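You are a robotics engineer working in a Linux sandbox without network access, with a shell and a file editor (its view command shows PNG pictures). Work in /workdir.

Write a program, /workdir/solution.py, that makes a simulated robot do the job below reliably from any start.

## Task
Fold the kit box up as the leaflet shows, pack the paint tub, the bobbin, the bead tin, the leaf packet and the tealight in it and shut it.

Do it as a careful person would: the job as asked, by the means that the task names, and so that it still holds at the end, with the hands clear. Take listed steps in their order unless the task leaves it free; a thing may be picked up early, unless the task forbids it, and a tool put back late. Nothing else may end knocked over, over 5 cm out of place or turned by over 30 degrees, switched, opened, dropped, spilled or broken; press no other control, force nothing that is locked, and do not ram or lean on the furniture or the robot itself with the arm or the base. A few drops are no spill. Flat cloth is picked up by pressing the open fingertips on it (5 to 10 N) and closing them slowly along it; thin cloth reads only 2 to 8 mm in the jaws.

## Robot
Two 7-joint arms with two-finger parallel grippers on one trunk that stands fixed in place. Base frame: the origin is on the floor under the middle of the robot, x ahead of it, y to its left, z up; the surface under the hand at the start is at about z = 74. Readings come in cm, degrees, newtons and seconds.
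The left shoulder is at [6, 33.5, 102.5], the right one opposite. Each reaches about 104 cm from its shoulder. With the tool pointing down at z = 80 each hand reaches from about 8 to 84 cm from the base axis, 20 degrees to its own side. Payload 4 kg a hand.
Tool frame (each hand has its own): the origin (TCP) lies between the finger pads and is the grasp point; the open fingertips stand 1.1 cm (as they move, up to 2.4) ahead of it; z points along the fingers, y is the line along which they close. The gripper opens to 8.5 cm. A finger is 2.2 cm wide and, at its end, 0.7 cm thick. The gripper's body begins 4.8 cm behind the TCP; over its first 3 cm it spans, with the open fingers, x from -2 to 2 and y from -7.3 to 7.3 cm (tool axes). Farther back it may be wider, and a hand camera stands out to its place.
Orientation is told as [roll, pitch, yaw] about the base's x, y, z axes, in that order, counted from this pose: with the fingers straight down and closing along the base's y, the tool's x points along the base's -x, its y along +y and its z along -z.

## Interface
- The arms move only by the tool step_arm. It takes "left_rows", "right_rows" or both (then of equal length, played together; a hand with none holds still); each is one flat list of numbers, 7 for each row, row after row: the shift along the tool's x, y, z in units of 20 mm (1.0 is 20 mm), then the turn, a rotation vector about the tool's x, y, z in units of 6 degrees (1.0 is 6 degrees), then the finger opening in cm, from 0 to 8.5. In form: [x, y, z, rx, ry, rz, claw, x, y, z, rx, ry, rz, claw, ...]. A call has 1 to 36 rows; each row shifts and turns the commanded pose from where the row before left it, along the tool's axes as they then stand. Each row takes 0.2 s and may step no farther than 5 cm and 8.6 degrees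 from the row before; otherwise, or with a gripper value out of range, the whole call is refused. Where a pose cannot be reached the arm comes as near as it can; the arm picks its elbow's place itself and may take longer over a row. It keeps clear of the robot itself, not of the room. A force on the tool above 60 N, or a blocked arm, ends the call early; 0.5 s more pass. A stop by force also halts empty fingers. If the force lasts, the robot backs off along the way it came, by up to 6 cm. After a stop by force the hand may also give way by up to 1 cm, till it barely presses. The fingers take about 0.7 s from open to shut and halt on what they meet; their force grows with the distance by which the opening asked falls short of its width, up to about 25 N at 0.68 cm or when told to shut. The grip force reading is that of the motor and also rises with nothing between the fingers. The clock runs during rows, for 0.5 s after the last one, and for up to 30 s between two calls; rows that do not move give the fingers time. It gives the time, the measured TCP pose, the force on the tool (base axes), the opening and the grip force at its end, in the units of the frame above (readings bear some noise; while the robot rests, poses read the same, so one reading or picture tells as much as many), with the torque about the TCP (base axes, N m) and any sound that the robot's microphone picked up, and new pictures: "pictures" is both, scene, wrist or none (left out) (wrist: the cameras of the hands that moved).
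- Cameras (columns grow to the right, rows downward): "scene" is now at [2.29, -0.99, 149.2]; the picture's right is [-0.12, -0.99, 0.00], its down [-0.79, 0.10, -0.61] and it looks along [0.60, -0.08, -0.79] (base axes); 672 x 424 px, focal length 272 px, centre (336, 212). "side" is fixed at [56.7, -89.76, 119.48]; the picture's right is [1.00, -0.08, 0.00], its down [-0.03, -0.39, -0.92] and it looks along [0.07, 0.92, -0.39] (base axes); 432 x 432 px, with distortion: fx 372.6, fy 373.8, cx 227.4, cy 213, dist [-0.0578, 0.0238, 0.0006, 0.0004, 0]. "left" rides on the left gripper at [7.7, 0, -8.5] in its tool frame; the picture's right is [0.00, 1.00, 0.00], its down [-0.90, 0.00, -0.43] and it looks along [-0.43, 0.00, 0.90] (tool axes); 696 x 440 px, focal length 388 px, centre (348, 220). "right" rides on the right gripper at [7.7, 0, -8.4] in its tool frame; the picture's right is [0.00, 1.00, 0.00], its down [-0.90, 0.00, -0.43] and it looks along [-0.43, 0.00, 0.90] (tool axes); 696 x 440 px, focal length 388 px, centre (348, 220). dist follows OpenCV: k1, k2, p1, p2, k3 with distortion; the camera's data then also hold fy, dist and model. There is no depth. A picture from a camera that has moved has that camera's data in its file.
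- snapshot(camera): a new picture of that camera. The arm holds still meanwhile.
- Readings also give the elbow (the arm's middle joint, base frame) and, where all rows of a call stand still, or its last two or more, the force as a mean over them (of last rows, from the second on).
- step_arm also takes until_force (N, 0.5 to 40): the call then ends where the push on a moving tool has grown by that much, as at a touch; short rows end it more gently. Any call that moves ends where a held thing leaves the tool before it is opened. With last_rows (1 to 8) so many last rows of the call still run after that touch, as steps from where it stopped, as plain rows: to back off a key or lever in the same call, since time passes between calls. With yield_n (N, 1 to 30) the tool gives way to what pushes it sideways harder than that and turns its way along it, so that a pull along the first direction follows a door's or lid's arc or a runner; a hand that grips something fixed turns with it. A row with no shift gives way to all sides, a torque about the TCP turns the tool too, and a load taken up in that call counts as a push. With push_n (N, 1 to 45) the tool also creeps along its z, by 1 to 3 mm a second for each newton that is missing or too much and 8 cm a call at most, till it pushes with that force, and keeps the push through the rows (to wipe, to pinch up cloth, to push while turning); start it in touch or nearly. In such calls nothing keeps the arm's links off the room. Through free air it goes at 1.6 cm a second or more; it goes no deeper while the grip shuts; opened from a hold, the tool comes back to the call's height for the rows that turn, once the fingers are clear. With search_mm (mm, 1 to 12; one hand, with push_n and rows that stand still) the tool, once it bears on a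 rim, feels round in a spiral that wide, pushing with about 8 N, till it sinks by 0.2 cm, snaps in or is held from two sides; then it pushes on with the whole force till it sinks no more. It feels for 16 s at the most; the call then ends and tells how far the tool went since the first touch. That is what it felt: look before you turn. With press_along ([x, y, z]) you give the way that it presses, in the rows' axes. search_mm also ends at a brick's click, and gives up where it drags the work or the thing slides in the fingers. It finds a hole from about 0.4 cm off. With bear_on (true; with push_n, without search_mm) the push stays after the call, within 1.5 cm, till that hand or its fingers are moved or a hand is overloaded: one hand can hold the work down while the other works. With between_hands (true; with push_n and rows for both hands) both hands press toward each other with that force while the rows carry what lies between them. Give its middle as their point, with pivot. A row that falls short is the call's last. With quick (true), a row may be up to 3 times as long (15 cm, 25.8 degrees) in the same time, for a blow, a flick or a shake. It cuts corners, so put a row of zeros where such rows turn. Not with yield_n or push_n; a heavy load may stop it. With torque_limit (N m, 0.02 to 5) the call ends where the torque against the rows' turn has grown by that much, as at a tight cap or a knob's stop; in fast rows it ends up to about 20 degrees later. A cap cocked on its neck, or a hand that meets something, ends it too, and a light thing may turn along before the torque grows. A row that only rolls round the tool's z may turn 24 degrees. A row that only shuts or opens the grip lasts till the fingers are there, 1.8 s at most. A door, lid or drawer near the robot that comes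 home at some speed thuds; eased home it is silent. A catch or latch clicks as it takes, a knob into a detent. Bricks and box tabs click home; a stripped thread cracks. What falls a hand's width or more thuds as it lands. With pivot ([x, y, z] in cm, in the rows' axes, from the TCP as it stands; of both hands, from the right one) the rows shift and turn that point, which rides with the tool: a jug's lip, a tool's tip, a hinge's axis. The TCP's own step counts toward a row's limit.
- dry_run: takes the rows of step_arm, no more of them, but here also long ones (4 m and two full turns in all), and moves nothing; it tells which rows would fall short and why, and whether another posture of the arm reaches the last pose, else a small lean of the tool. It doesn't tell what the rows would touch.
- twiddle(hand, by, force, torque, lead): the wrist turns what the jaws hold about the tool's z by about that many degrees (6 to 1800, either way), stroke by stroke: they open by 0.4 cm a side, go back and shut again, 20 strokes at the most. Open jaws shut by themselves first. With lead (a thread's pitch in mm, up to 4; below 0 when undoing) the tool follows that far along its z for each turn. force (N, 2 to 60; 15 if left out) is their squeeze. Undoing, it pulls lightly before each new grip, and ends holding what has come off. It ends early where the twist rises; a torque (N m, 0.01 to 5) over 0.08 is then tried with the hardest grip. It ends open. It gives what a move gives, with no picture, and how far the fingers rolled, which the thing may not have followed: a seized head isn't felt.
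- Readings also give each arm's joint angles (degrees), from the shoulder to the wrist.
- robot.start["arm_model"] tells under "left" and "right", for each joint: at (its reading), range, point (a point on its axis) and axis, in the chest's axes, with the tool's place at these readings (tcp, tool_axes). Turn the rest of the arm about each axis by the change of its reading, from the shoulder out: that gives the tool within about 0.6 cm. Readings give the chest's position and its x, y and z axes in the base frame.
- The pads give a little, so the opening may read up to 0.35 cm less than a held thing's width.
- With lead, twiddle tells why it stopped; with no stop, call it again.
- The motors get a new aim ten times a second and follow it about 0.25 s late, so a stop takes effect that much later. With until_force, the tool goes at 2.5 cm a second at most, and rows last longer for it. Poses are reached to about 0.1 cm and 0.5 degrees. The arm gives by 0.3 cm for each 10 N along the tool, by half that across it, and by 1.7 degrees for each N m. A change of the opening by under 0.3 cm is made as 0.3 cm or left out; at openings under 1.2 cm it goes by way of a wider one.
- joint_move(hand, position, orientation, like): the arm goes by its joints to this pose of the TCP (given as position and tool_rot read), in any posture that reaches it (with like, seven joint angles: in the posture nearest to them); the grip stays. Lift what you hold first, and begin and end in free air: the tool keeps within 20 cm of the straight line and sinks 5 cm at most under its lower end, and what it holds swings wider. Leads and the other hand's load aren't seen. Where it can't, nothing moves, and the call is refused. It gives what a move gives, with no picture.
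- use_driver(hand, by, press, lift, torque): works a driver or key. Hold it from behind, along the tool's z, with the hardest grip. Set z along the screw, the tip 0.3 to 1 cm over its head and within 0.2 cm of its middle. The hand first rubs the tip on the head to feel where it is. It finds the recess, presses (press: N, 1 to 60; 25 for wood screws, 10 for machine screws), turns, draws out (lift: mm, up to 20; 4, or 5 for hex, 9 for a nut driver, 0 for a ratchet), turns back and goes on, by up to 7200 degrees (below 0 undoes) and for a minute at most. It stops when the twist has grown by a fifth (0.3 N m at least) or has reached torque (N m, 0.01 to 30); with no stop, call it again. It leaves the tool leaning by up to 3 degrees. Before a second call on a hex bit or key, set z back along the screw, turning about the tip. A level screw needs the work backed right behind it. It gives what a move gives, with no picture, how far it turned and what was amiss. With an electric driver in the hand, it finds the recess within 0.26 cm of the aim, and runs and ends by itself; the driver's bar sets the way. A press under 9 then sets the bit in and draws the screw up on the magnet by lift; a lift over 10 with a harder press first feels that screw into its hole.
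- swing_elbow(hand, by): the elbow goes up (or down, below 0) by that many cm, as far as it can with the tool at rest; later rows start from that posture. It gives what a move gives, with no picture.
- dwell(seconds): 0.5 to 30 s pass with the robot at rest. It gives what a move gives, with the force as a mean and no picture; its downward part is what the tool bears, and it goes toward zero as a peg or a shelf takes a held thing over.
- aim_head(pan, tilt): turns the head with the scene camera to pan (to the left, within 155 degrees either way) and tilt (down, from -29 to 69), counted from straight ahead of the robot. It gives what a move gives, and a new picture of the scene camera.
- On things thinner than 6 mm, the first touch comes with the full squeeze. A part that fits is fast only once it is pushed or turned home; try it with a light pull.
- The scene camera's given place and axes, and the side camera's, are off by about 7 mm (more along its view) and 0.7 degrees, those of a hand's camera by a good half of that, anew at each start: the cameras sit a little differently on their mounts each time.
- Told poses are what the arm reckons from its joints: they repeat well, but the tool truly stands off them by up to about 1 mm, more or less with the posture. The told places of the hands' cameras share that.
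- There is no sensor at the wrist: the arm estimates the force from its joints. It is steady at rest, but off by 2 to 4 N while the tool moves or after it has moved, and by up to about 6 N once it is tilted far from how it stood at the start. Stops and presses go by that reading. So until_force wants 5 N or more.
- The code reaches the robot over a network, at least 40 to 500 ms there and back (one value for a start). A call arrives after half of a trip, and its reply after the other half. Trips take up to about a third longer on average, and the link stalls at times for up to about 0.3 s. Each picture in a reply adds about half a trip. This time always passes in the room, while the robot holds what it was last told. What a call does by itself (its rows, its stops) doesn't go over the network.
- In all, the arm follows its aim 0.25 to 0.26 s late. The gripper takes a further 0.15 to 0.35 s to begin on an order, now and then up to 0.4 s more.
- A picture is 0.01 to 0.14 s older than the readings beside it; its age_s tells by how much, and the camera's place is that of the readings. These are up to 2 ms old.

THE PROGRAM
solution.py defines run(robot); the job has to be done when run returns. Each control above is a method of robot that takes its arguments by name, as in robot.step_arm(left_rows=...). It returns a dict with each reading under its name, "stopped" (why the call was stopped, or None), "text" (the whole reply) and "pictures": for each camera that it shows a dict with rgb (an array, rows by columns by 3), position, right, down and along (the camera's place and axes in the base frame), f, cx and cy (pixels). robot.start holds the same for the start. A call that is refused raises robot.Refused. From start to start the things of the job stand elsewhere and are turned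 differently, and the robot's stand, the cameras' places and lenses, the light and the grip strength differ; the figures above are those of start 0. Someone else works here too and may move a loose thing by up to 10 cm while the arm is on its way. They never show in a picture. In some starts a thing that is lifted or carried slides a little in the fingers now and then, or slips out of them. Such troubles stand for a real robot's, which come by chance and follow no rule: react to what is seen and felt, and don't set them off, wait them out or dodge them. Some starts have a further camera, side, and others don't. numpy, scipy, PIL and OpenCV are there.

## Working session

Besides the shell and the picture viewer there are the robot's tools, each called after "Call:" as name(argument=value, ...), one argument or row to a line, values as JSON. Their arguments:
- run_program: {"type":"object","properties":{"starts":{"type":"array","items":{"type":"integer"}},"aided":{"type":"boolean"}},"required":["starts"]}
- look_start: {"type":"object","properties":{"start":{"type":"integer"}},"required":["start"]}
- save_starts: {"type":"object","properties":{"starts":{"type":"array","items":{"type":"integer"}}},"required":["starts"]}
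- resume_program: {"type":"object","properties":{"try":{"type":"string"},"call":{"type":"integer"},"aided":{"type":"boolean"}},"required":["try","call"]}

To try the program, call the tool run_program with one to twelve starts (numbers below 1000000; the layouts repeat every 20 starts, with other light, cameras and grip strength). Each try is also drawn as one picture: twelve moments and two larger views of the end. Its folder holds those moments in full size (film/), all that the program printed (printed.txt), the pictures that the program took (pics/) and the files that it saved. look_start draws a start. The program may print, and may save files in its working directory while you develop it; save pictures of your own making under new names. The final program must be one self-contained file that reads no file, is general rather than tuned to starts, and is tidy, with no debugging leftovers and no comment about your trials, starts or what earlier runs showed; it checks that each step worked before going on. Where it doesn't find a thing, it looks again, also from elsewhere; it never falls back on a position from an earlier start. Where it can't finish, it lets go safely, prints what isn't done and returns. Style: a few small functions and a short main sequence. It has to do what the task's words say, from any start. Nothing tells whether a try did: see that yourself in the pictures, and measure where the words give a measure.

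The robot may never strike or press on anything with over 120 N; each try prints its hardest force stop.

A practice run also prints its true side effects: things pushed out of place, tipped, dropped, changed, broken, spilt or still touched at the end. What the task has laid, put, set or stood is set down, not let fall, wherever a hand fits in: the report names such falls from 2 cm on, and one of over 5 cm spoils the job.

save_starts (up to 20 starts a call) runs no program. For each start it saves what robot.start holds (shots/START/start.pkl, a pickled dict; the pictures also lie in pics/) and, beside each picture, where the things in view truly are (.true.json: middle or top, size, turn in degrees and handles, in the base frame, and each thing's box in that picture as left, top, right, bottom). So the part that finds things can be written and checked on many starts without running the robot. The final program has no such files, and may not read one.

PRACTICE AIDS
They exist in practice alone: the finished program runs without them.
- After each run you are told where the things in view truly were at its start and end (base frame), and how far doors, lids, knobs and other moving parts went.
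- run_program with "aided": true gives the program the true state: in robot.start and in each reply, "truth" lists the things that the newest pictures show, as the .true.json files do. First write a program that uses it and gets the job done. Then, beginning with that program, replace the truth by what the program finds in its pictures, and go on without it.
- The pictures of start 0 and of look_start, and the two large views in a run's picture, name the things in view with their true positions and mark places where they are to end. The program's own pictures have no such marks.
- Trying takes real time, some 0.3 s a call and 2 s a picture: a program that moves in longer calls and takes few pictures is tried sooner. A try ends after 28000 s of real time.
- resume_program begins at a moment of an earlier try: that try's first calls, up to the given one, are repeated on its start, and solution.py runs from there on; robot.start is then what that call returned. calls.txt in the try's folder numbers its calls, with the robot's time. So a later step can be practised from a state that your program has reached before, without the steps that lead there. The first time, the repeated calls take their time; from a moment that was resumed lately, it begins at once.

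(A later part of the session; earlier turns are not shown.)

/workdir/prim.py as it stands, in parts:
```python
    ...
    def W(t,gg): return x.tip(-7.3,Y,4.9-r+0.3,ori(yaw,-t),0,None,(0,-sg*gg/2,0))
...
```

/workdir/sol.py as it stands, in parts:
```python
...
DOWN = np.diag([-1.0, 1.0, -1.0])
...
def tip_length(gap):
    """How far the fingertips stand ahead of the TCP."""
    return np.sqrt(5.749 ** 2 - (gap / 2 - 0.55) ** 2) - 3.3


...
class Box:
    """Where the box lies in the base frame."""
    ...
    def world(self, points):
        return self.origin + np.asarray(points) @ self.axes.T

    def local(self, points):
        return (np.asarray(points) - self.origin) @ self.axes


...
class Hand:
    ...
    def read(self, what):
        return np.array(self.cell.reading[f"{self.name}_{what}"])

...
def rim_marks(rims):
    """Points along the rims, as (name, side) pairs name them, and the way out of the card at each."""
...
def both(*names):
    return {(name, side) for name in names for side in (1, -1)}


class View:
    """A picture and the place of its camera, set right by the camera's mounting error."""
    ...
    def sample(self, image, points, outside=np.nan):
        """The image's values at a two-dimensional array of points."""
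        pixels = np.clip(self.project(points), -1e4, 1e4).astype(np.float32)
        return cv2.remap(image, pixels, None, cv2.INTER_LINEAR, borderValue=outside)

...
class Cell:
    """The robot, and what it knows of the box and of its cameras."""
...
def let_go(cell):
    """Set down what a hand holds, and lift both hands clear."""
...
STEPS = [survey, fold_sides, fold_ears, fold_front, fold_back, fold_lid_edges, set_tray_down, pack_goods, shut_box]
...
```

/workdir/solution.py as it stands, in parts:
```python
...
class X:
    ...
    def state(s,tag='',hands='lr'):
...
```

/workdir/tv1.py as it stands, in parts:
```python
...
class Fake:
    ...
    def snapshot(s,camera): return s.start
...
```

```bash
cd /workdir && cat > dev.py <<'EOF'


# ================================================================ development wrapper
import json, sys
SHORT = {'left side': 'LS', 'right side': 'RS', 'left front ear': 'LFE', 'right front ear': 'RFE', 'left back ear': 'LBE',
         'right back ear': 'RBE', 'front wall': 'FW', 'wall top': 'WT', 'inner wall': 'IW', 'back wall': 'BW', 'lid': 'LID',
         'left lid wing': 'LW', 'right lid wing': 'RW', 'lid flap': 'FL'}


def log(*a):
    with open('log.txt', 'a') as f:
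        print(*a, file=f)


def fmt(v, n=2):
    return ','.join(f'{c:.{n}f}' for c in v)


class Spy:
    def __init__(s, robot):
        s.r, s.start, s.Refused, s.n, s.cell, s.ang, s.T = robot, robot.start, robot.Refused, CONF.get('call', 0), None, {}, {}
        s.lastbox = ''

    def __getattr__(s, name):
        def call(**k):
            try:
                o = getattr(s.r, name)(**k)
            except s.r.Refused as e:
                log('REFUSED', name, e); raise
            s.n += 1
            s.note(name, k, o)
            return o
        return call

    def note(s, name, k, o):
        f, chain = sys._getframe(2), []
        while f:
            if f.f_code.co_name not in ('call', 'move', '<listcomp>', 'run', '<module>', '__enter__', '__exit__', 'look', '<genexpr>') and f.f_code.co_filename == log.__code__.co_filename:
                chain.append(f'{f.f_code.co_name}:{f.f_lineno}' if not chain or len(chain) < 2 else f.f_code.co_name)
            f = f.f_back
        t = o.get('truth', [])
        t = t if isinstance(t, list) else t['things']
        s.T.update({q['name']: q for q in t})
        d = {SHORT[q['name'][8:]]: q['now'] for q in t if 'now' in q}
        ch = [n for n in SHORT.values() if n in d and abs(d[n] - s.ang.get(n, 0)) > 0.9]
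        s.ang.update({n: d[n] for n in ch})
        box, b, h = s.cell.box, '', ''
        for q in t:
            if q['name'] == 'kit box':
                b = f"box({fmt(box.local(q['centre'])[:2])}) y{q['yaw'] + 90 - box.yaw:.1f}" + (f" tilt{q['tilt']}" if q['tilt'] else '')
        if b == s.lastbox: b = ''
        elif b: s.lastbox = b
        for hand in (s.cell.left, s.cell.right):
            if hand.name + '_rows' in k:
                R = Rotation.from_euler('xyz', o[hand.name + '_tool_rot'], degrees=True).as_matrix() @ DOWN
                p, g = np.array(o[hand.name + '_position']), o[hand.name + '_grip_width']
                h += f" {hand.name[0].upper()}({fmt(box.local(p + R[:, 2] * tip_length(g)))})"
                if np.linalg.norm(p - hand.tcp) > 0.25: h += f" e({fmt(p - hand.tcp, 1)})"
                h += f" F({fmt(o[hand.name + '_contact_force'], 0)})" + (f" g{g}" if g > 0.01 else '')
        ex = [l[:160] for l in o['text'].split('\n') if l and not l.startswith(('t:', 'left_', 'right_', 'chest', 'head', 'truth', 'right joints', 'left joints', 'stopped'))]
        log(f"#{s.n} {o.get('t', 0):.0f}s [{'<'.join(chain[:3])}]{h or ' ' + k.get('camera', name)} | {' '.join(f'{n}={d[n]:.0f}' for n in ch)} {b} {(o.get('stopped') or '')[:60]} {ex or ''}")
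        if 'camera' in k and CONF.get('dump'):
            pic = o['pictures'][k['camera']]
            meta = {key: np.asarray(v).tolist() for key, v in pic.items() if key != 'rgb'}
            with open('views.jsonl', 'a') as f:
                print(json.dumps(dict(call=s.n, camera=k['camera'], chain=chain, pic=meta, truth=t, state=state_of(s.cell))), file=f)


def state_of(cell):
    b = cell.box
    extra = {k: v for k, v in vars(cell).items() if isinstance(v, (int, float, str))}
    return dict(box=[float(v) for v in (b.x, b.y, b.yaw, b.table)], rims=sorted(cell.rims), extra=extra,
                errors={k: v.tolist() for k, v in cell.errors.items()},
                hands=[[float(h.yaw), float(h.gap)] for h in (cell.left, cell.right)])


def mark(cell, name):
    with open('state.jsonl', 'a') as f:
        print(json.dumps(dict(step=name, call=cell.robot.n, **state_of(cell))), file=f)
    log(f'==== {name} (after call {cell.robot.n})', ' '.join(f'{k}={v:.0f}' for k, v in cell.robot.ang.items() if abs(v) > 0.5))


def run(robot):
    spy = Spy(robot)
    cell = spy.cell = Cell(spy)
    steps = STEPS
    if 'state' in CONF:
        st = CONF['state']
        cell.box, cell.rims = Box(*st['box']), {tuple(r) for r in st['rims']}
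        cell.errors = {k: np.array(v) for k, v in st['errors'].items()}
        vars(cell).update(st['extra'])
        for h, (yaw, gap) in zip((cell.left, cell.right), st['hands']):
            h.yaw, h.gap = yaw, gap
        steps = steps[[f.__name__ for f in steps].index(st['step']):]
    if 'TEST' in globals():
        steps = TEST
    for step in steps:
        mark(cell, step.__name__)
        if step.__name__ == CONF.get('until'):
            return
        try:
            step(cell)
        except (Trouble, robot.Refused) as trouble:
            log('TROUBLE', trouble); print('TROUBLE', step.__name__, trouble)
            spy.snapshot(camera='scene')
            let_go(cell)
            mark(cell, 'trouble')
            return
    mark(cell, 'done')
EOF
cat > mkd.py <<'EOF'
#!/usr/bin/env python3
"""mkd.py [from=RUN:STEP] [until=STEP] [test=FILE] [dump=0]  -> solution.py = sol.py + dev.py (+ test file defining TEST)"""
import sys, json, glob
a = dict(x.split('=') for x in sys.argv[1:]); conf = dict(dump=int(a.get('dump', 1)))
if 'until' in a: conf['until'] = a['until']
if 'from' in a:
    run, step = a['from'].split(':'); d = glob.glob(f'runs/{int(run):03d}_*')[0]
    st = [s for s in map(json.loads, open(d + '/state.jsonl')) if s['step'] == step][0]
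    conf.update(state=st, call=st['call']); print('resume', d.split('/')[1], 'call', st['call'])
src = open('sol.py').read() + open('dev.py').read() + (open(a['test']).read() if 'test' in a else '') + f'\nCONF = {conf!r}\n'
open('solution.py', 'w').write(src); compile(src, 'solution.py', 'exec')
EOF
chmod +x mkd.py && ./mkd.py until=fold_back && cat > lg.sh <<'EOF'
#!/bin/bash
# lg.sh [run] [grep pattern] [width]
d=$(ls -d runs/${1:-}*|tail -1); grep -E "${2:-.}" $d/log.txt | cut -c1-${3:-170}; echo $d $(tail -1 $d/calls.txt) $(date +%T)
EOF
```

```text
(no output)
```

Call:
run_program(
  starts=[9],
  aided=true,
)

```text
start 9: the program ran to its end; ended at 278 s after 137 calls; force stops 0; side effects: none; picture: runs/056_start9/film.png
truly, at the start (base frame, cm): kit box middle [52.5, -18.0, 74.1], turned -90.0 degrees; paint tub middle [61.0, 16.0, 76.4], turned -90.0 degrees; kit box inside top [52.7, -18.0, 74.3], turned -90.0 degrees; bobbin middle [61.0, 6.0, 76.1], turned -90.0 degrees; bead tin middle [53.5, 11.0, 76.0], turned -90.0 degrees; leaf packet middle [46.0, 16.0, 75.9], turned -90.0 degrees; tealight middle [46.0, 5.5, 76.4], turned -90.0 degrees; kit box right side middle [52.5, -30.1, 74.1], turned to 0.0 degrees (shut 90.0, open 0.0); kit box right front ear middle [42.8, -30.1, 74.1], turned to -0.0 degrees (shut 90.0, open 0.0); goods work board middle [53.5, 11.0, 74.4], turned -90.0 degrees; kit box front wall middle [42.9, -18.0, 74.1], turned to -0.0 degrees (shut 90.0, open 0.0); kit box wall top middle [40.1, -18.0, 74.1], turned to -0.0 degrees (shut 90.0, open 0.0); kit box inner wall middle [37.4, -18.0, 74.1], turned to -0.0 degrees (shut 90.0, open 0.0); kit box right back ear middle [62.1, -30.1, 74.1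], turned to 0.0 degrees (shut 90.0, open 0.0); kit box back wall middle [62.2, -18.0, 74.1], turned to -0.0 degrees (shut 90.0, open 0.0); kit box left side middle [52.5, -5.9, 74.1], turned to 0.0 degrees (shut 90.0, open 0.0)
truly, at the end (base frame, cm): kit box middle [53.0, -18.4, 74.2], turned -90.0 degrees; paint tub middle [61.0, 16.0, 76.4], turned -90.0 degrees; kit box inside top [53.1, -18.4, 74.3], turned -90.0 degrees; bobbin middle [61.0, 6.0, 76.1], turned -90.0 degrees; bead tin middle [53.5, 11.0, 76.0], turned -90.0 degrees; leaf packet middle [46.0, 16.0, 75.9], turned -90.0 degrees; tealight middle [46.0, 5.5, 76.4], turned -90.0 degrees; kit box left back ear middle [59.9, -11.2, 76.9], turned to 88.0 degrees (shut 90.0, open 0.0); kit box right back ear middle [59.9, -25.5, 76.8], turned to 87.5 degrees (shut 90.0, open 0.0); kit box left side middle [53.0, -8.5, 76.6], turned to 84.2 degrees (shut 90.0, open 0.0); kit box back wall middle [62.6, -18.4, 74.2], turned to -0.0 degrees (shut 90.0, open 0.0); kit box right side middle [52.9, -28.2, 76.6], turned to 86.0 degrees (shut 90.0, open 0.0); kit box left front ear middle [46.1, -11.3, 76.9], turned to 88.1 degrees (shut 90.0, open 0.0); kit box right front ear middle [45.9, -25.2, 76.8], turned to 86.8 degrees (shut 90.0, open 0.0); kit box inner wall middle [37.8, -18.3, 74.4], turned to -1.0 degrees (shut 90.0, open 0.0); kit box wall top middle [40.6, -18.3, 74.2], turned to 5.1 degrees (shut 90.0, open 0.0)
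truly, parts that move: kit box right side turns from 90 (shut) to 0 (open) degrees: 0 at the start, 0 to 150.3 on the way, 86 at the end; kit box right front ear turns from 90 (shut) to 0 (open) degrees: -0 at the start, -42.1 to 157.3 on the way, 86.8 at the end; kit box front wall turns from 90 (shut) to 0 (open) degrees: -0 at the start, -0 to 5.2 on the way, 0.1 at the end; kit box wall top turns from 90 (shut) to 0 (open) degrees: -0 at the start, -0 to 22.8 on the way, 5.1 at the end; kit box inner wall turns from 90 (shut) to 0 (open) degrees: -0 at the start, -1 to 14.8 on the way, -1 at the end; kit box right back ear turns from 90 (shut) to 0 (open) degrees: 0 at the start, -42 to 158.6 on the way, 87.5 at the end; kit box back wall turns from 90 (shut) to 0 (open) degrees: -0 at the start, -0 to -0 on the way, -0 at the end; kit box left side turns from 90 (shut) to 0 (open) degrees: 0 at the start, 0 to 146.6 on the way, 84.2 at the end
TROUBLE fold_front the box is not to be seen
```

```bash
cd /workdir && ./lg.sh 056 . 150
```

```text
==== survey (after call 0) 
#1 2s [survey:355] L(44.97,38.02,24.05) F(-1,-1,0) |  box(52.50,-18.00) y0.0  
#2 4s [survey:355] R(44.96,-37.99,23.94) F(2,0,0) |    
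#3 6s [find_blank:340<survey:356] aim_head |    
#4 0s [find_blank:341<survey:356] scene |    ['taken']
#5 8s [survey:357] aim_head |  box(-1.05,-0.42) y0.5  
#6 0s [survey:358] scene |    ['taken']
#7 13s [reach:188<survey:359] R(-0.06,-1.95,2.49) F(2,-1,-0) |    
#8 16s [touch:180<survey:360] R(0.01,-1.94,0.29) e(0.0,0.0,2.3) F(2,-0,2) |   stopped in row 13 (right hand): the force on the tool change 
#9 19s [reach:188<survey:365] R(-2.04,-5.93,17.98) F(1,1,-1) |    
#10 0s [survey:366] right |    ['taken']
#11 23s [reach:188<survey:365] R(-0.08,-5.95,18.03) F(0,1,0) |    
#12 0s [survey:366] right |    ['taken']
#13 27s [reach:188<survey:365] R(-0.06,-5.98,18.03) F(0,-1,-1) |    
#14 0s [survey:366] right |    ['taken']
#15 31s [reach:188<survey:365] R(3.92,-6.00,18.05) F(1,-1,-1) |    
#16 0s [survey:366] right |    ['taken']
#17 34s [reach:188<park:203<survey] R(-0.16,-19.08,12.05) F(1,-2,-1) |    
#18 39s [reach:188<survey:365] L(-2.08,6.02,17.97) F(-0,-0,-1) |    
#19 0s [survey:366] left |    ['taken']
#20 43s [reach:188<survey:365] L(-0.09,5.98,18.06) F(-1,-1,-0) |    
#21 0s [survey:366] left |    ['taken']
#22 47s [reach:188<survey:365] L(-0.02,6.00,18.04) F(-1,-2,-0) |    
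#23 0s [survey:366] left |    ['taken']
#24 51s [reach:188<survey:365] L(3.91,5.97,18.01) F(0,-0,-0) |    
#25 0s [survey:366] left |    ['taken']
#26 54s [reach:188<park:203<survey] L(-0.08,19.00,12.05) F(0,-1,1) |    
==== fold_sides (after call 26) 
#27 0s [track:327<held_down:376<fold_sides] scene |  box(0.16,-0.09) y0.4  ['taken']
#28 0s [track:327<held_down:376<fold_sides] left |    ['taken']
#29 0s [track:327<held_down:376<fold_sides] right |    ['taken']
#30 58s [reach:188<held_down:378<fold_sides] L(-0.05,5.06,1.21) F(-0,-1,1) |  box(0.15,-0.09) y0.4  
#31 60s [press:195<held_down:379<fold_sides] L(0.07,4.92,0.49) e(0.3,-0.3,-0.6) F(-4,4,26) |  box(0.26,-0.18) y0.4  
#32 0s [track:327<held_down:380<fold_sides] scene |    ['taken']
#33 0s [track:327<held_down:380<fold_sides] left |    ['taken']
#34 0s [track:327<held_down:380<fold_sides] right |    ['taken']
#35 64s [reach:188<pry:420<fold] R(-0.12,-16.38,0.75) F(0,-1,-1) |  box(0.09,-0.07) y0.5  
#36 66s [touch:180<pry:421<fold] R(-0.14,-16.34,-0.05) e(-0.1,-0.0,0.5) F(1,-1,1) |   stopped in row 7 (right hand): the force on the tool changed 
#37 68s [touch:180<pry:424<fold] R(-0.10,-15.75,-0.03) e(-0.1,-1.1,0.0) F(2,-3,-1) |   stopped in row 7 (right hand): the force on the tool changed 
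#38 72s [pry:428<fold:441<fold_sides] R(-0.02,-14.43,3.34) e(-0.0,-0.9,0.2) F(-2,-14,6) | RS=44 box(0.19,-0.07) y0.5  
#39 74s [pry:431<fold:441<fold_sides] R(0.03,-16.13,3.14) F(1,1,-1) | RS=18   
#40 75s [fold:442<fold_sides:463] R(0.05,-16.21,0.17) F(0,-1,-1) |    
#41 82s [fold:443<fold_sides:463] R(0.09,-7.66,2.44) e(0.1,-0.3,0.4) F(-2,-7,9) | RS=141 RFE=-12 RBE=-12   
#42 84s [fold:445<fold_sides:463] R(0.06,-7.41,2.13) e(0.1,-0.3,0.5) F(-1,-8,10) | RS=147 RFE=-28 RBE=-28   
#43 85s [fold:445<fold_sides:463] R(0.05,-7.33,2.02) e(0.2,-0.3,0.5) F(-1,-8,10) | RS=149 RFE=-35 RBE=-35   
#44 87s [fold:445<fold_sides:463] R(0.06,-7.30,1.90) e(0.2,-0.2,0.4) F(1,-6,8) | RS=150 RFE=-42 RBE=-42   
#45 90s [fold:447<fold_sides:463] R(0.05,-13.27,7.75) F(0,-1,-2) | RS=85 RFE=-18 RBE=-18   
#46 92s [fold:448<fold_sides:463] R(0.13,-11.73,11.84) F(2,-0,-1) |    
#47 0s [fold:449<fold_sides:463] right |    ['taken']
#48 94s [reach:188<park:203<fold_sides] R(0.15,-18.99,11.90) F(0,-1,-0) |    
#49 96s [release:199<held_down:386<fold_sides] L(-0.45,5.20,4.52) e(-0.4,0.2,-2.0) F(0,0,-1) |  box(0.09,-0.07) y0.5  
#50 98s [reach:188<park:203<held_down] L(0.14,19.08,12.02) F(-1,-2,-1) |    
#51 0s [track:327<held_down:376<fold_sides] scene |    ['taken']
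#52 0s [track:327<held_down:376<fold_sides] left |    ['taken']
#53 0s [track:327<held_down:376<fold_sides] right |    ['taken']
#54 103s [reach:188<held_down:378<fold_sides] R(0.06,-4.98,1.24) F(1,0,-0) |  box(0.16,-0.15) y0.4  
#55 106s [press:195<held_down:379<fold_sides] R(0.06,-4.96,0.59) e(0.4,0.1,-0.5) F(-2,-2,28) |  box(0.16,-0.05) y0.4  
#56 0s [track:327<held_down:380<fold_sides] scene |    ['taken']
#57 0s [track:327<held_down:380<fold_sides] left |    ['taken']
#58 0s [track:327<held_down:380<fold_sides] right |    ['taken']
#59 109s [reach:188<pry:420<fold] L(0.01,16.42,0.80) F(1,-1,2) |  box(0.26,-0.04) y0.3  
#60 111s [touch:180<pry:421<fold] L(-0.05,16.40,-0.17) e(-0.0,0.1,0.4) F(-0,-1,1) |   stopped in row 7 (left hand): the force on the tool changed  
#61 114s [touch:180<pry:424<fold] L(-0.06,15.56,-0.14) e(-0.0,0.9,0.0) F(-1,0,0) |   stopped in row 9 (left hand): the force on the tool changed  
#62 118s [pry:428<fold:441<fold_sides] L(0.19,14.29,3.07) e(0.2,0.9,0.1) F(-1,13,6) | LS=41 box(0.36,-0.14) y-0.7  
#63 120s [pry:431<fold:441<fold_sides] L(0.08,16.13,3.00) F(-0,-1,0) | LS=16 box(0.36,-0.24) y-0.7  
#64 122s [fold:442<fold_sides:463] L(0.10,16.12,-0.04) F(1,-1,1) |  box(0.36,-0.14) y-0.7  
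#65 129s [fold:443<fold_sides:463] L(0.11,7.58,2.30) e(0.1,0.2,0.4) F(-2,8,8) | LS=140 LFE=-8 LBE=-8 box(0.36,-0.24) y-0.7  
#66 130s [fold:445<fold_sides:463] L(0.12,7.36,2.05) e(0.2,0.2,0.5) F(-2,9,10) | LS=144 LFE=-21 LBE=-21   
#67 132s [fold:445<fold_sides:463] L(0.12,7.29,1.95) e(0.3,0.1,0.6) F(-1,8,10) | LS=146 LFE=-27 LBE=-27   
#68 133s [fold:445<fold_sides:463] L(0.12,7.27,1.92) e(0.4,0.0,0.6) F(0,6,10) | LFE=-28 LBE=-28   
#69 137s [fold:447<fold_sides:463] L(0.07,13.22,7.65) F(-1,-1,-0) | LS=84 LFE=-11 LBE=-11   
#70 138s [fold:448<fold_sides:463] L(0.03,11.73,11.83) F(-0,-1,-0) |    
#71 0s [fold:449<fold_sides:463] left |    ['taken']
#72 140s [reach:188<park:203<fold_sides] L(0.02,18.96,11.88) F(-0,-1,0) |    
#73 142s [release:199<held_down:386<fold_sides] R(-0.19,-4.98,5.12) e(-0.2,-0.0,-1.5) F(0,-0,-2) |    
#74 144s [reach:188<park:203<held_down] R(0.02,-19.02,12.05) F(0,-1,-1) |    
==== fold_ears (after call 74) RS=85 RFE=-18 RBE=-18 LS=84 LFE=-11 LBE=-11
#75 0s [track:327<held_down:376<fold_ears] scene |    ['taken']
#76 0s [track:327<held_down:376<fold_ears] left |    ['taken']
#77 0s [track:327<held_down:376<fold_ears] right |    ['taken']
#78 148s [reach:188<held_down:378<fold_ears] R(-0.09,-4.98,1.21) F(0,-0,-2) |  box(0.20,-0.15) y0.2  
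#79 151s [press:195<held_down:379<fold_ears] R(-0.07,-5.00,0.59) e(0.2,0.1,-0.5) F(-2,-1,28) |    
#80 0s [track:327<held_down:380<fold_ears] scene |    ['taken']
#81 0s [track:327<held_down:380<fold_ears] left |    ['taken']
#82 0s [track:327<held_down:380<fold_ears] right |    ['taken']
#83 154s [reach:188<fold_ear:476<fold_ears] L(-8.00,14.20,2.22) F(-1,-0,1) |  box(0.21,-0.12) y0.0  
#84 161s [fold_ear:477<fold_ears:485] L(-3.17,7.27,2.32) F(-1,-1,0) | LS=75 LFE=160   
#85 163s [fold_ear:478<fold_ears:485] L(-9.36,6.38,2.26) F(0,-1,-0) | LFE=88   
#86 166s [reach:188<fold_ear:476<fold_ears] L(8.37,14.19,2.34) e(0.2,-0.1,0.0) F(0,-1,-0) |    
#87 173s [fold_ear:477<fold_ears:486] L(3.45,7.32,2.29) F(-0,-1,-0) | LS=74 LBE=160   
#88 176s [fold_ear:478<fold_ears:486] L(9.63,6.46,2.28) F(-2,-2,0) | LBE=88   
#89 178s [reach:188<fold_ears:487] L(0.09,13.49,3.93) F(1,-1,1) |    
#90 181s [fold_ears:488] L(0.11,12.11,3.93) F(-2,-2,1) | LS=84   
#91 183s [reach:188<fold_ears:489] L(0.06,11.71,11.96) F(-1,0,0) |    
#92 0s [fold_ears:490] left |    ['taken']
#93 185s [reach:188<park:203<fold_ears] L(0.04,18.97,11.92) F(0,-1,-0) |    
#94 186s [release:199<held_down:386<fold_ears] R(-0.37,-5.04,5.13) e(-0.3,-0.1,-1.5) F(1,0,-1) |  box(0.11,-0.12) y0.0  
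#95 189s [reach:188<park:203<held_down] R(-0.01,-19.03,11.99) F(0,0,-1) |    
#96 0s [track:327<held_down:376<fold_ears] scene |    ['taken']
#97 0s [track:327<held_down:376<fold_ears] left |    ['taken']
#98 0s [track:327<held_down:376<fold_ears] right |    ['taken']
#99 194s [reach:188<held_down:378<fold_ears] L(0.08,4.88,1.25) F(-0,-1,-0) |  box(0.17,-0.13) y0.2  
#100 196s [press:195<held_down:379<fold_ears] L(0.20,4.76,0.47) e(0.4,-0.4,-0.6) F(-7,4,27) |  box(0.27,-0.23) y0.2  
#101 0s [track:327<held_down:380<fold_ears] scene |    ['taken']
#102 0s [track:327<held_down:380<fold_ears] left |    ['taken']
#103 0s [track:327<held_down:380<fold_ears] right |  box(0.37,-0.23) y0.2  ['taken']
#104 200s [reach:188<fold_ear:476<fold_ears] R(-8.17,-14.23,2.27) F(1,0,1) |  box(0.19,-0.13) y0.3  
#105 206s [fold_ear:477<fold_ears:485] R(-3.29,-7.39,2.31) F(0,0,-1) | RS=78 RFE=157   
#106 210s [fold_ear:478<fold_ears:485] R(-9.40,-6.47,2.24) F(2,0,-1) | RFE=87   
#107 212s [reach:188<fold_ear:476<fold_ears] R(8.11,-14.32,2.19) F(0,0,0) |    
#108 219s [fold_ear:477<fold_ears:486] R(3.40,-7.34,2.19) F(2,0,-0) | RS=76 RBE=159   
#109 222s [fold_ear:478<fold_ears:486] R(9.59,-6.55,2.15) F(1,1,-1) | RBE=88   
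#110 224s [reach:188<fold_ears:487] R(-0.05,-13.55,3.88) F(2,0,-1) |    
#111 227s [fold_ears:488] R(0.03,-12.25,3.92) F(0,0,-1) | RS=86 box(0.20,-0.23) y0.3  
#112 229s [reach:188<fold_ears:489] R(0.04,-11.65,11.90) F(1,-0,-2) |    
#113 0s [fold_ears:490] right |    ['taken']
#114 231s [reach:188<park:203<fold_ears] R(0.05,-19.03,11.95) F(1,1,-2) |    
#115 233s [release:199<held_down:386<fold_ears] L(-0.21,5.12,4.38) e(-0.2,0.3,-2.1) F(0,-0,-1) |  box(0.19,-0.13) y0.3  
#116 235s [reach:188<park:203<held_down] L(-0.05,19.08,11.97) F(-1,-1,1) |    
==== fold_front (after call 116) RS=86 RFE=87 RBE=88 LS=84 LFE=88 LBE=88
#117 243s [reach:188<park:203<fold_front] L(-11.72,19.07,11.98) e(0.3,0.1,-0.0) F(-0,0,1) |    
#118 244s [reach:188<park:203<fold_front] L(-12.02,19.00,11.91) F(-0,-1,-0) |    
#119 0s [track:327<held_down:376<fold_front] scene |    ['taken']
#120 0s [track:327<held_down:376<fold_front] left |    ['taken']
#121 0s [track:327<held_down:376<fold_front] right |    ['taken']
#122 251s [reach:188<held_down:378<fold_front] R(4.03,2.00,1.21) F(1,1,-2) |  box(0.20,-0.11) y0.4  
#123 254s [press:195<held_down:379<fold_front] R(4.08,2.02,0.48) e(0.4,0.1,-0.6) F(-4,-3,26) |    
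#124 0s [track:327<held_down:380<fold_front] scene |    ['taken']
#125 0s [track:327<held_down:380<fold_front] left |    ['taken']
#126 0s [track:327<held_down:380<fold_front] right |    ['taken']
#127 259s [reach:188<pry:420<raise_front] L(-19.14,4.55,0.64) F(-0,-1,0) |  box(0.32,-0.14) y0.3  
#128 261s [touch:180<pry:421<raise_front] L(-19.23,4.52,-0.21) e(-0.0,0.0,0.4) F(-0,0,1) |   stopped in row 7 (left hand): the force on the tool chang
#129 263s [touch:180<pry:424<raise_front] L(-18.57,4.56,-0.18) e(-1.1,0.1,0.0) F(-0,0,1) |   stopped in row 7 (left hand): the force on the tool chang
#130 268s [pry:428<raise_front:518<fold_front] L(-16.97,4.45,3.98) e(-0.8,-0.0,0.1) F(-10,1,4) | FW=5 WT=23 IW=15 box(0.52,-0.14) y0.3  
#131 269s [pry:431<raise_front:518<fold_front] L(-19.14,4.52,3.41) F(1,0,0) | FW=0 WT=5 IW=-1   
#132 0s [track:327<raise_front:520<fold_front] scene |    ['taken']
#133 0s [track:327<raise_front:520<fold_front] left |  box(0.52,-0.14) y1.3  ['taken']
#134 0s [track:327<raise_front:520<fold_front] right |    ['taken']
TROUBLE the box is not to be seen
#135 0s [] scene |    ['taken']
#136 274s [let_go:802] L(-19.08,4.50,18.01) F(-0,-1,1) |    
#137 277s [let_go:802] R(4.06,2.17,16.29) e(-0.3,0.2,-1.7) F(1,-0,0) |  box(0.32,-0.24) y1.3  
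==== trouble (after call 137) RS=86 RFE=87 RBE=88 LS=84 LFE=88 LBE=88 WT=5 IW=-1
runs/056_start9 137 277.4 s step_arm 09:23:29
```

View /workdir/runs/056_start9/film.png

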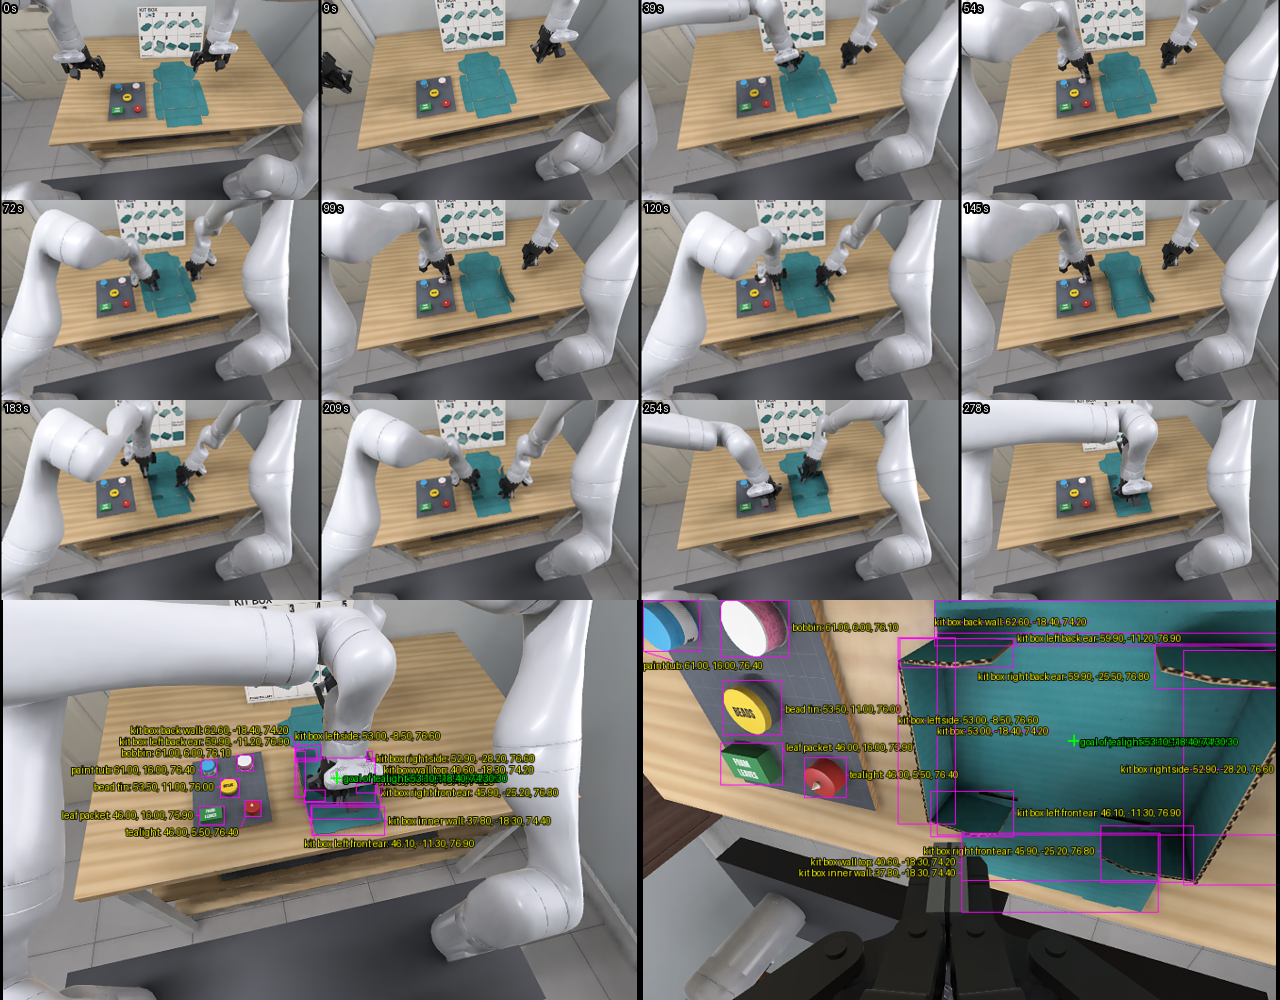

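```bash
cd /workdir && ls runs/056_start9/pics | head -30 | tr '\n' ' ' && cat > vl.py <<'EOF'
import json,glob,numpy as np,cv2
from PIL import Image
import sol
from sol import *
np.set_printoptions(precision=2,suppress=True,linewidth=200)
def load(run):
    d=glob.glob(f'runs/{int(run):03d}_*')[0]; out=[]
    rec=[json.loads(l) for l in open(d+'/views.jsonl')]
    fs=sorted(f for f in glob.glob(d+'/pics/*.png'))
    metas=[]
    for f in fs:
        try: metas.append((f,json.load(open(f[:-4]+'.json'))))
        except Exception: pass
    used=set()
    for r in rec:
        c=[f for f,m in metas if f.endswith(r['camera']+'.png') and f not in used and '/000_' not in f and np.allclose(m['position'],r['pic']['position'],atol=0.02) and abs(m.get('age_s',0)-r['pic']['age_s'])<1e-6]
        if not c: continue
        used.add(c[0]); r['file']=c[0]; out.append(r)
    return out
def view(r,errors=None):
    p={k:(np.array(v) if isinstance(v,list) else v) for k,v in r['pic'].items()}; p['rgb']=np.array(Image.open(r['file']).convert('RGB'))
    return View(r['camera'],p,np.array((errors or r['state']['errors'])[r['camera']]))
def tbox(r,table=74.0):
    q=[t for t in r['truth'] if t['name']=='kit box']
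    return Box(q[0]['centre'][0],q[0]['centre'][1],q[0]['yaw']+90,table) if q else None
class FakeRobot:
    def __init__(s):
        import pickle; s.start=pickle.load(open('shots/9/start.pkl','rb'))
def cell_of(r):
    c=Cell(FakeRobot()); st=r['state']; c.box=Box(*st['box']); c.rims={tuple(x) for x in st['rims']}; c.errors={k:np.array(v) for k,v in st['errors'].items()}; return c
def ortho(v,box,z,xr=(-20,32),yr=(-17,17),s=20):
    X,Y=np.meshgrid(np.arange(xr[0],xr[1],1/s),np.arange(yr[1],yr[0],-1/s))
    return v.sample(v.rgb,box.world(np.dstack([X,Y,np.full_like(X,z)])),0)
def sheet(imgs,cols,path='v/a.png'):
    h=max(i.shape[0] for i in imgs); w=max(i.shape[1] for i in imgs); W=np.zeros((h*((len(imgs)+cols-1)//cols),w*cols,3),np.uint8)
    for k,i in enumerate(imgs): W[k//cols*h:k//cols*h+i.shape[0],k%cols*w:k%cols*w+i.shape[1]]=i
    Image.fromarray(W).save(path)
EOF
cat runs/056_start9/pics/003_right.json 2>/dev/null | head -c 600; python3 -c "
from vl import *
R=load(56); print(len(R)); print([(r['call'],r['file'].split('/')[-1]) for r in R][:14])
print(R[10]['state'])
"
```

```text
000_left.json 000_left.png 000_right.json 000_right.png 000_scene.json 000_scene.png 000_side.json 000_side.png 003_scene.json 003_scene.png 004_scene.json 004_scene.png 005_scene.json 005_scene.png 006_scene.json 006_scene.png 011_right.json 011_right.png 014_right.json 014_right.png 016_right.json 016_right.png 019_right.json 019_right.png 023_left.json 023_left.png 025_left.json 025_left.png 028_left.json 028_left.png 48
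[(4, '004_scene.png'), (6, '006_scene.png'), (10, '011_right.png'), (12, '014_right.png'), (14, '016_right.png'), (16, '019_right.png'), (19, '023_left.png'), (21, '025_left.png'), (23, '028_left.png'), (25, '030_left.png'), (27, '033_scene.png'), (28, '034_left.png'), (29, '035_right.png'), (32, '039_scene.png')]
{'box': [52.33967515479887, -17.91227763090689, -0.3575694836143685, 74.03740260742782], 'rims': [['flap', -1], ['flap', 1], ['front', -1], ['front', 1], ['side', -1], ['side', 1], ['wing', -1], ['wing', 1]], 'extra': {'clicks': 0}, 'errors': {'scene': [-0.8021727479729047, -0.12080728931406173, 0.895951519444087, -0.5957434720961159, 0.7678631462973013, -0.6292750266559799], 'left': [0.2276995523936452, -0.6952607049297519, -0.3282990220703551, -0.37726794889269205, -0.28271814950069, 0.4103689293430555], 'right': [0.27683118112700494, -0.5369541053551099, 0.15456884765211565, -0.983854944132548, 0.17332954586095456, 0.5509963069839828]}, 'hands': [[270.0, 0.0], [-270.0, 0.0]]}
```

```bash
cd /workdir && cat > t1.py <<'EOF'
from vl import *
R=load(56); err=R[10]['state']['errors']; box=Box(52.5,-18,0,74)
V=[view(r,err) for r in R[1:10]]
sheet([cv2.resize(v.rgb,(464,293)) for v in V],3,'v/a.png')
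ims=[]
for v in V[1:]:
    im=ortho(v,Box(*R[10]['state']['box']),0.25,s=13).copy()
    p,n=rim_marks(both('front','side','wing','flap'))
    for q in p: cv2.circle(im,(int((q[0]+20)*13),int((17-q[1])*13)),1,(255,0,0),-1)
    ims.append(im)
sheet(ims,2,'v/b.png')
EOF
python3 t1.py
```

```text
(no output)
```

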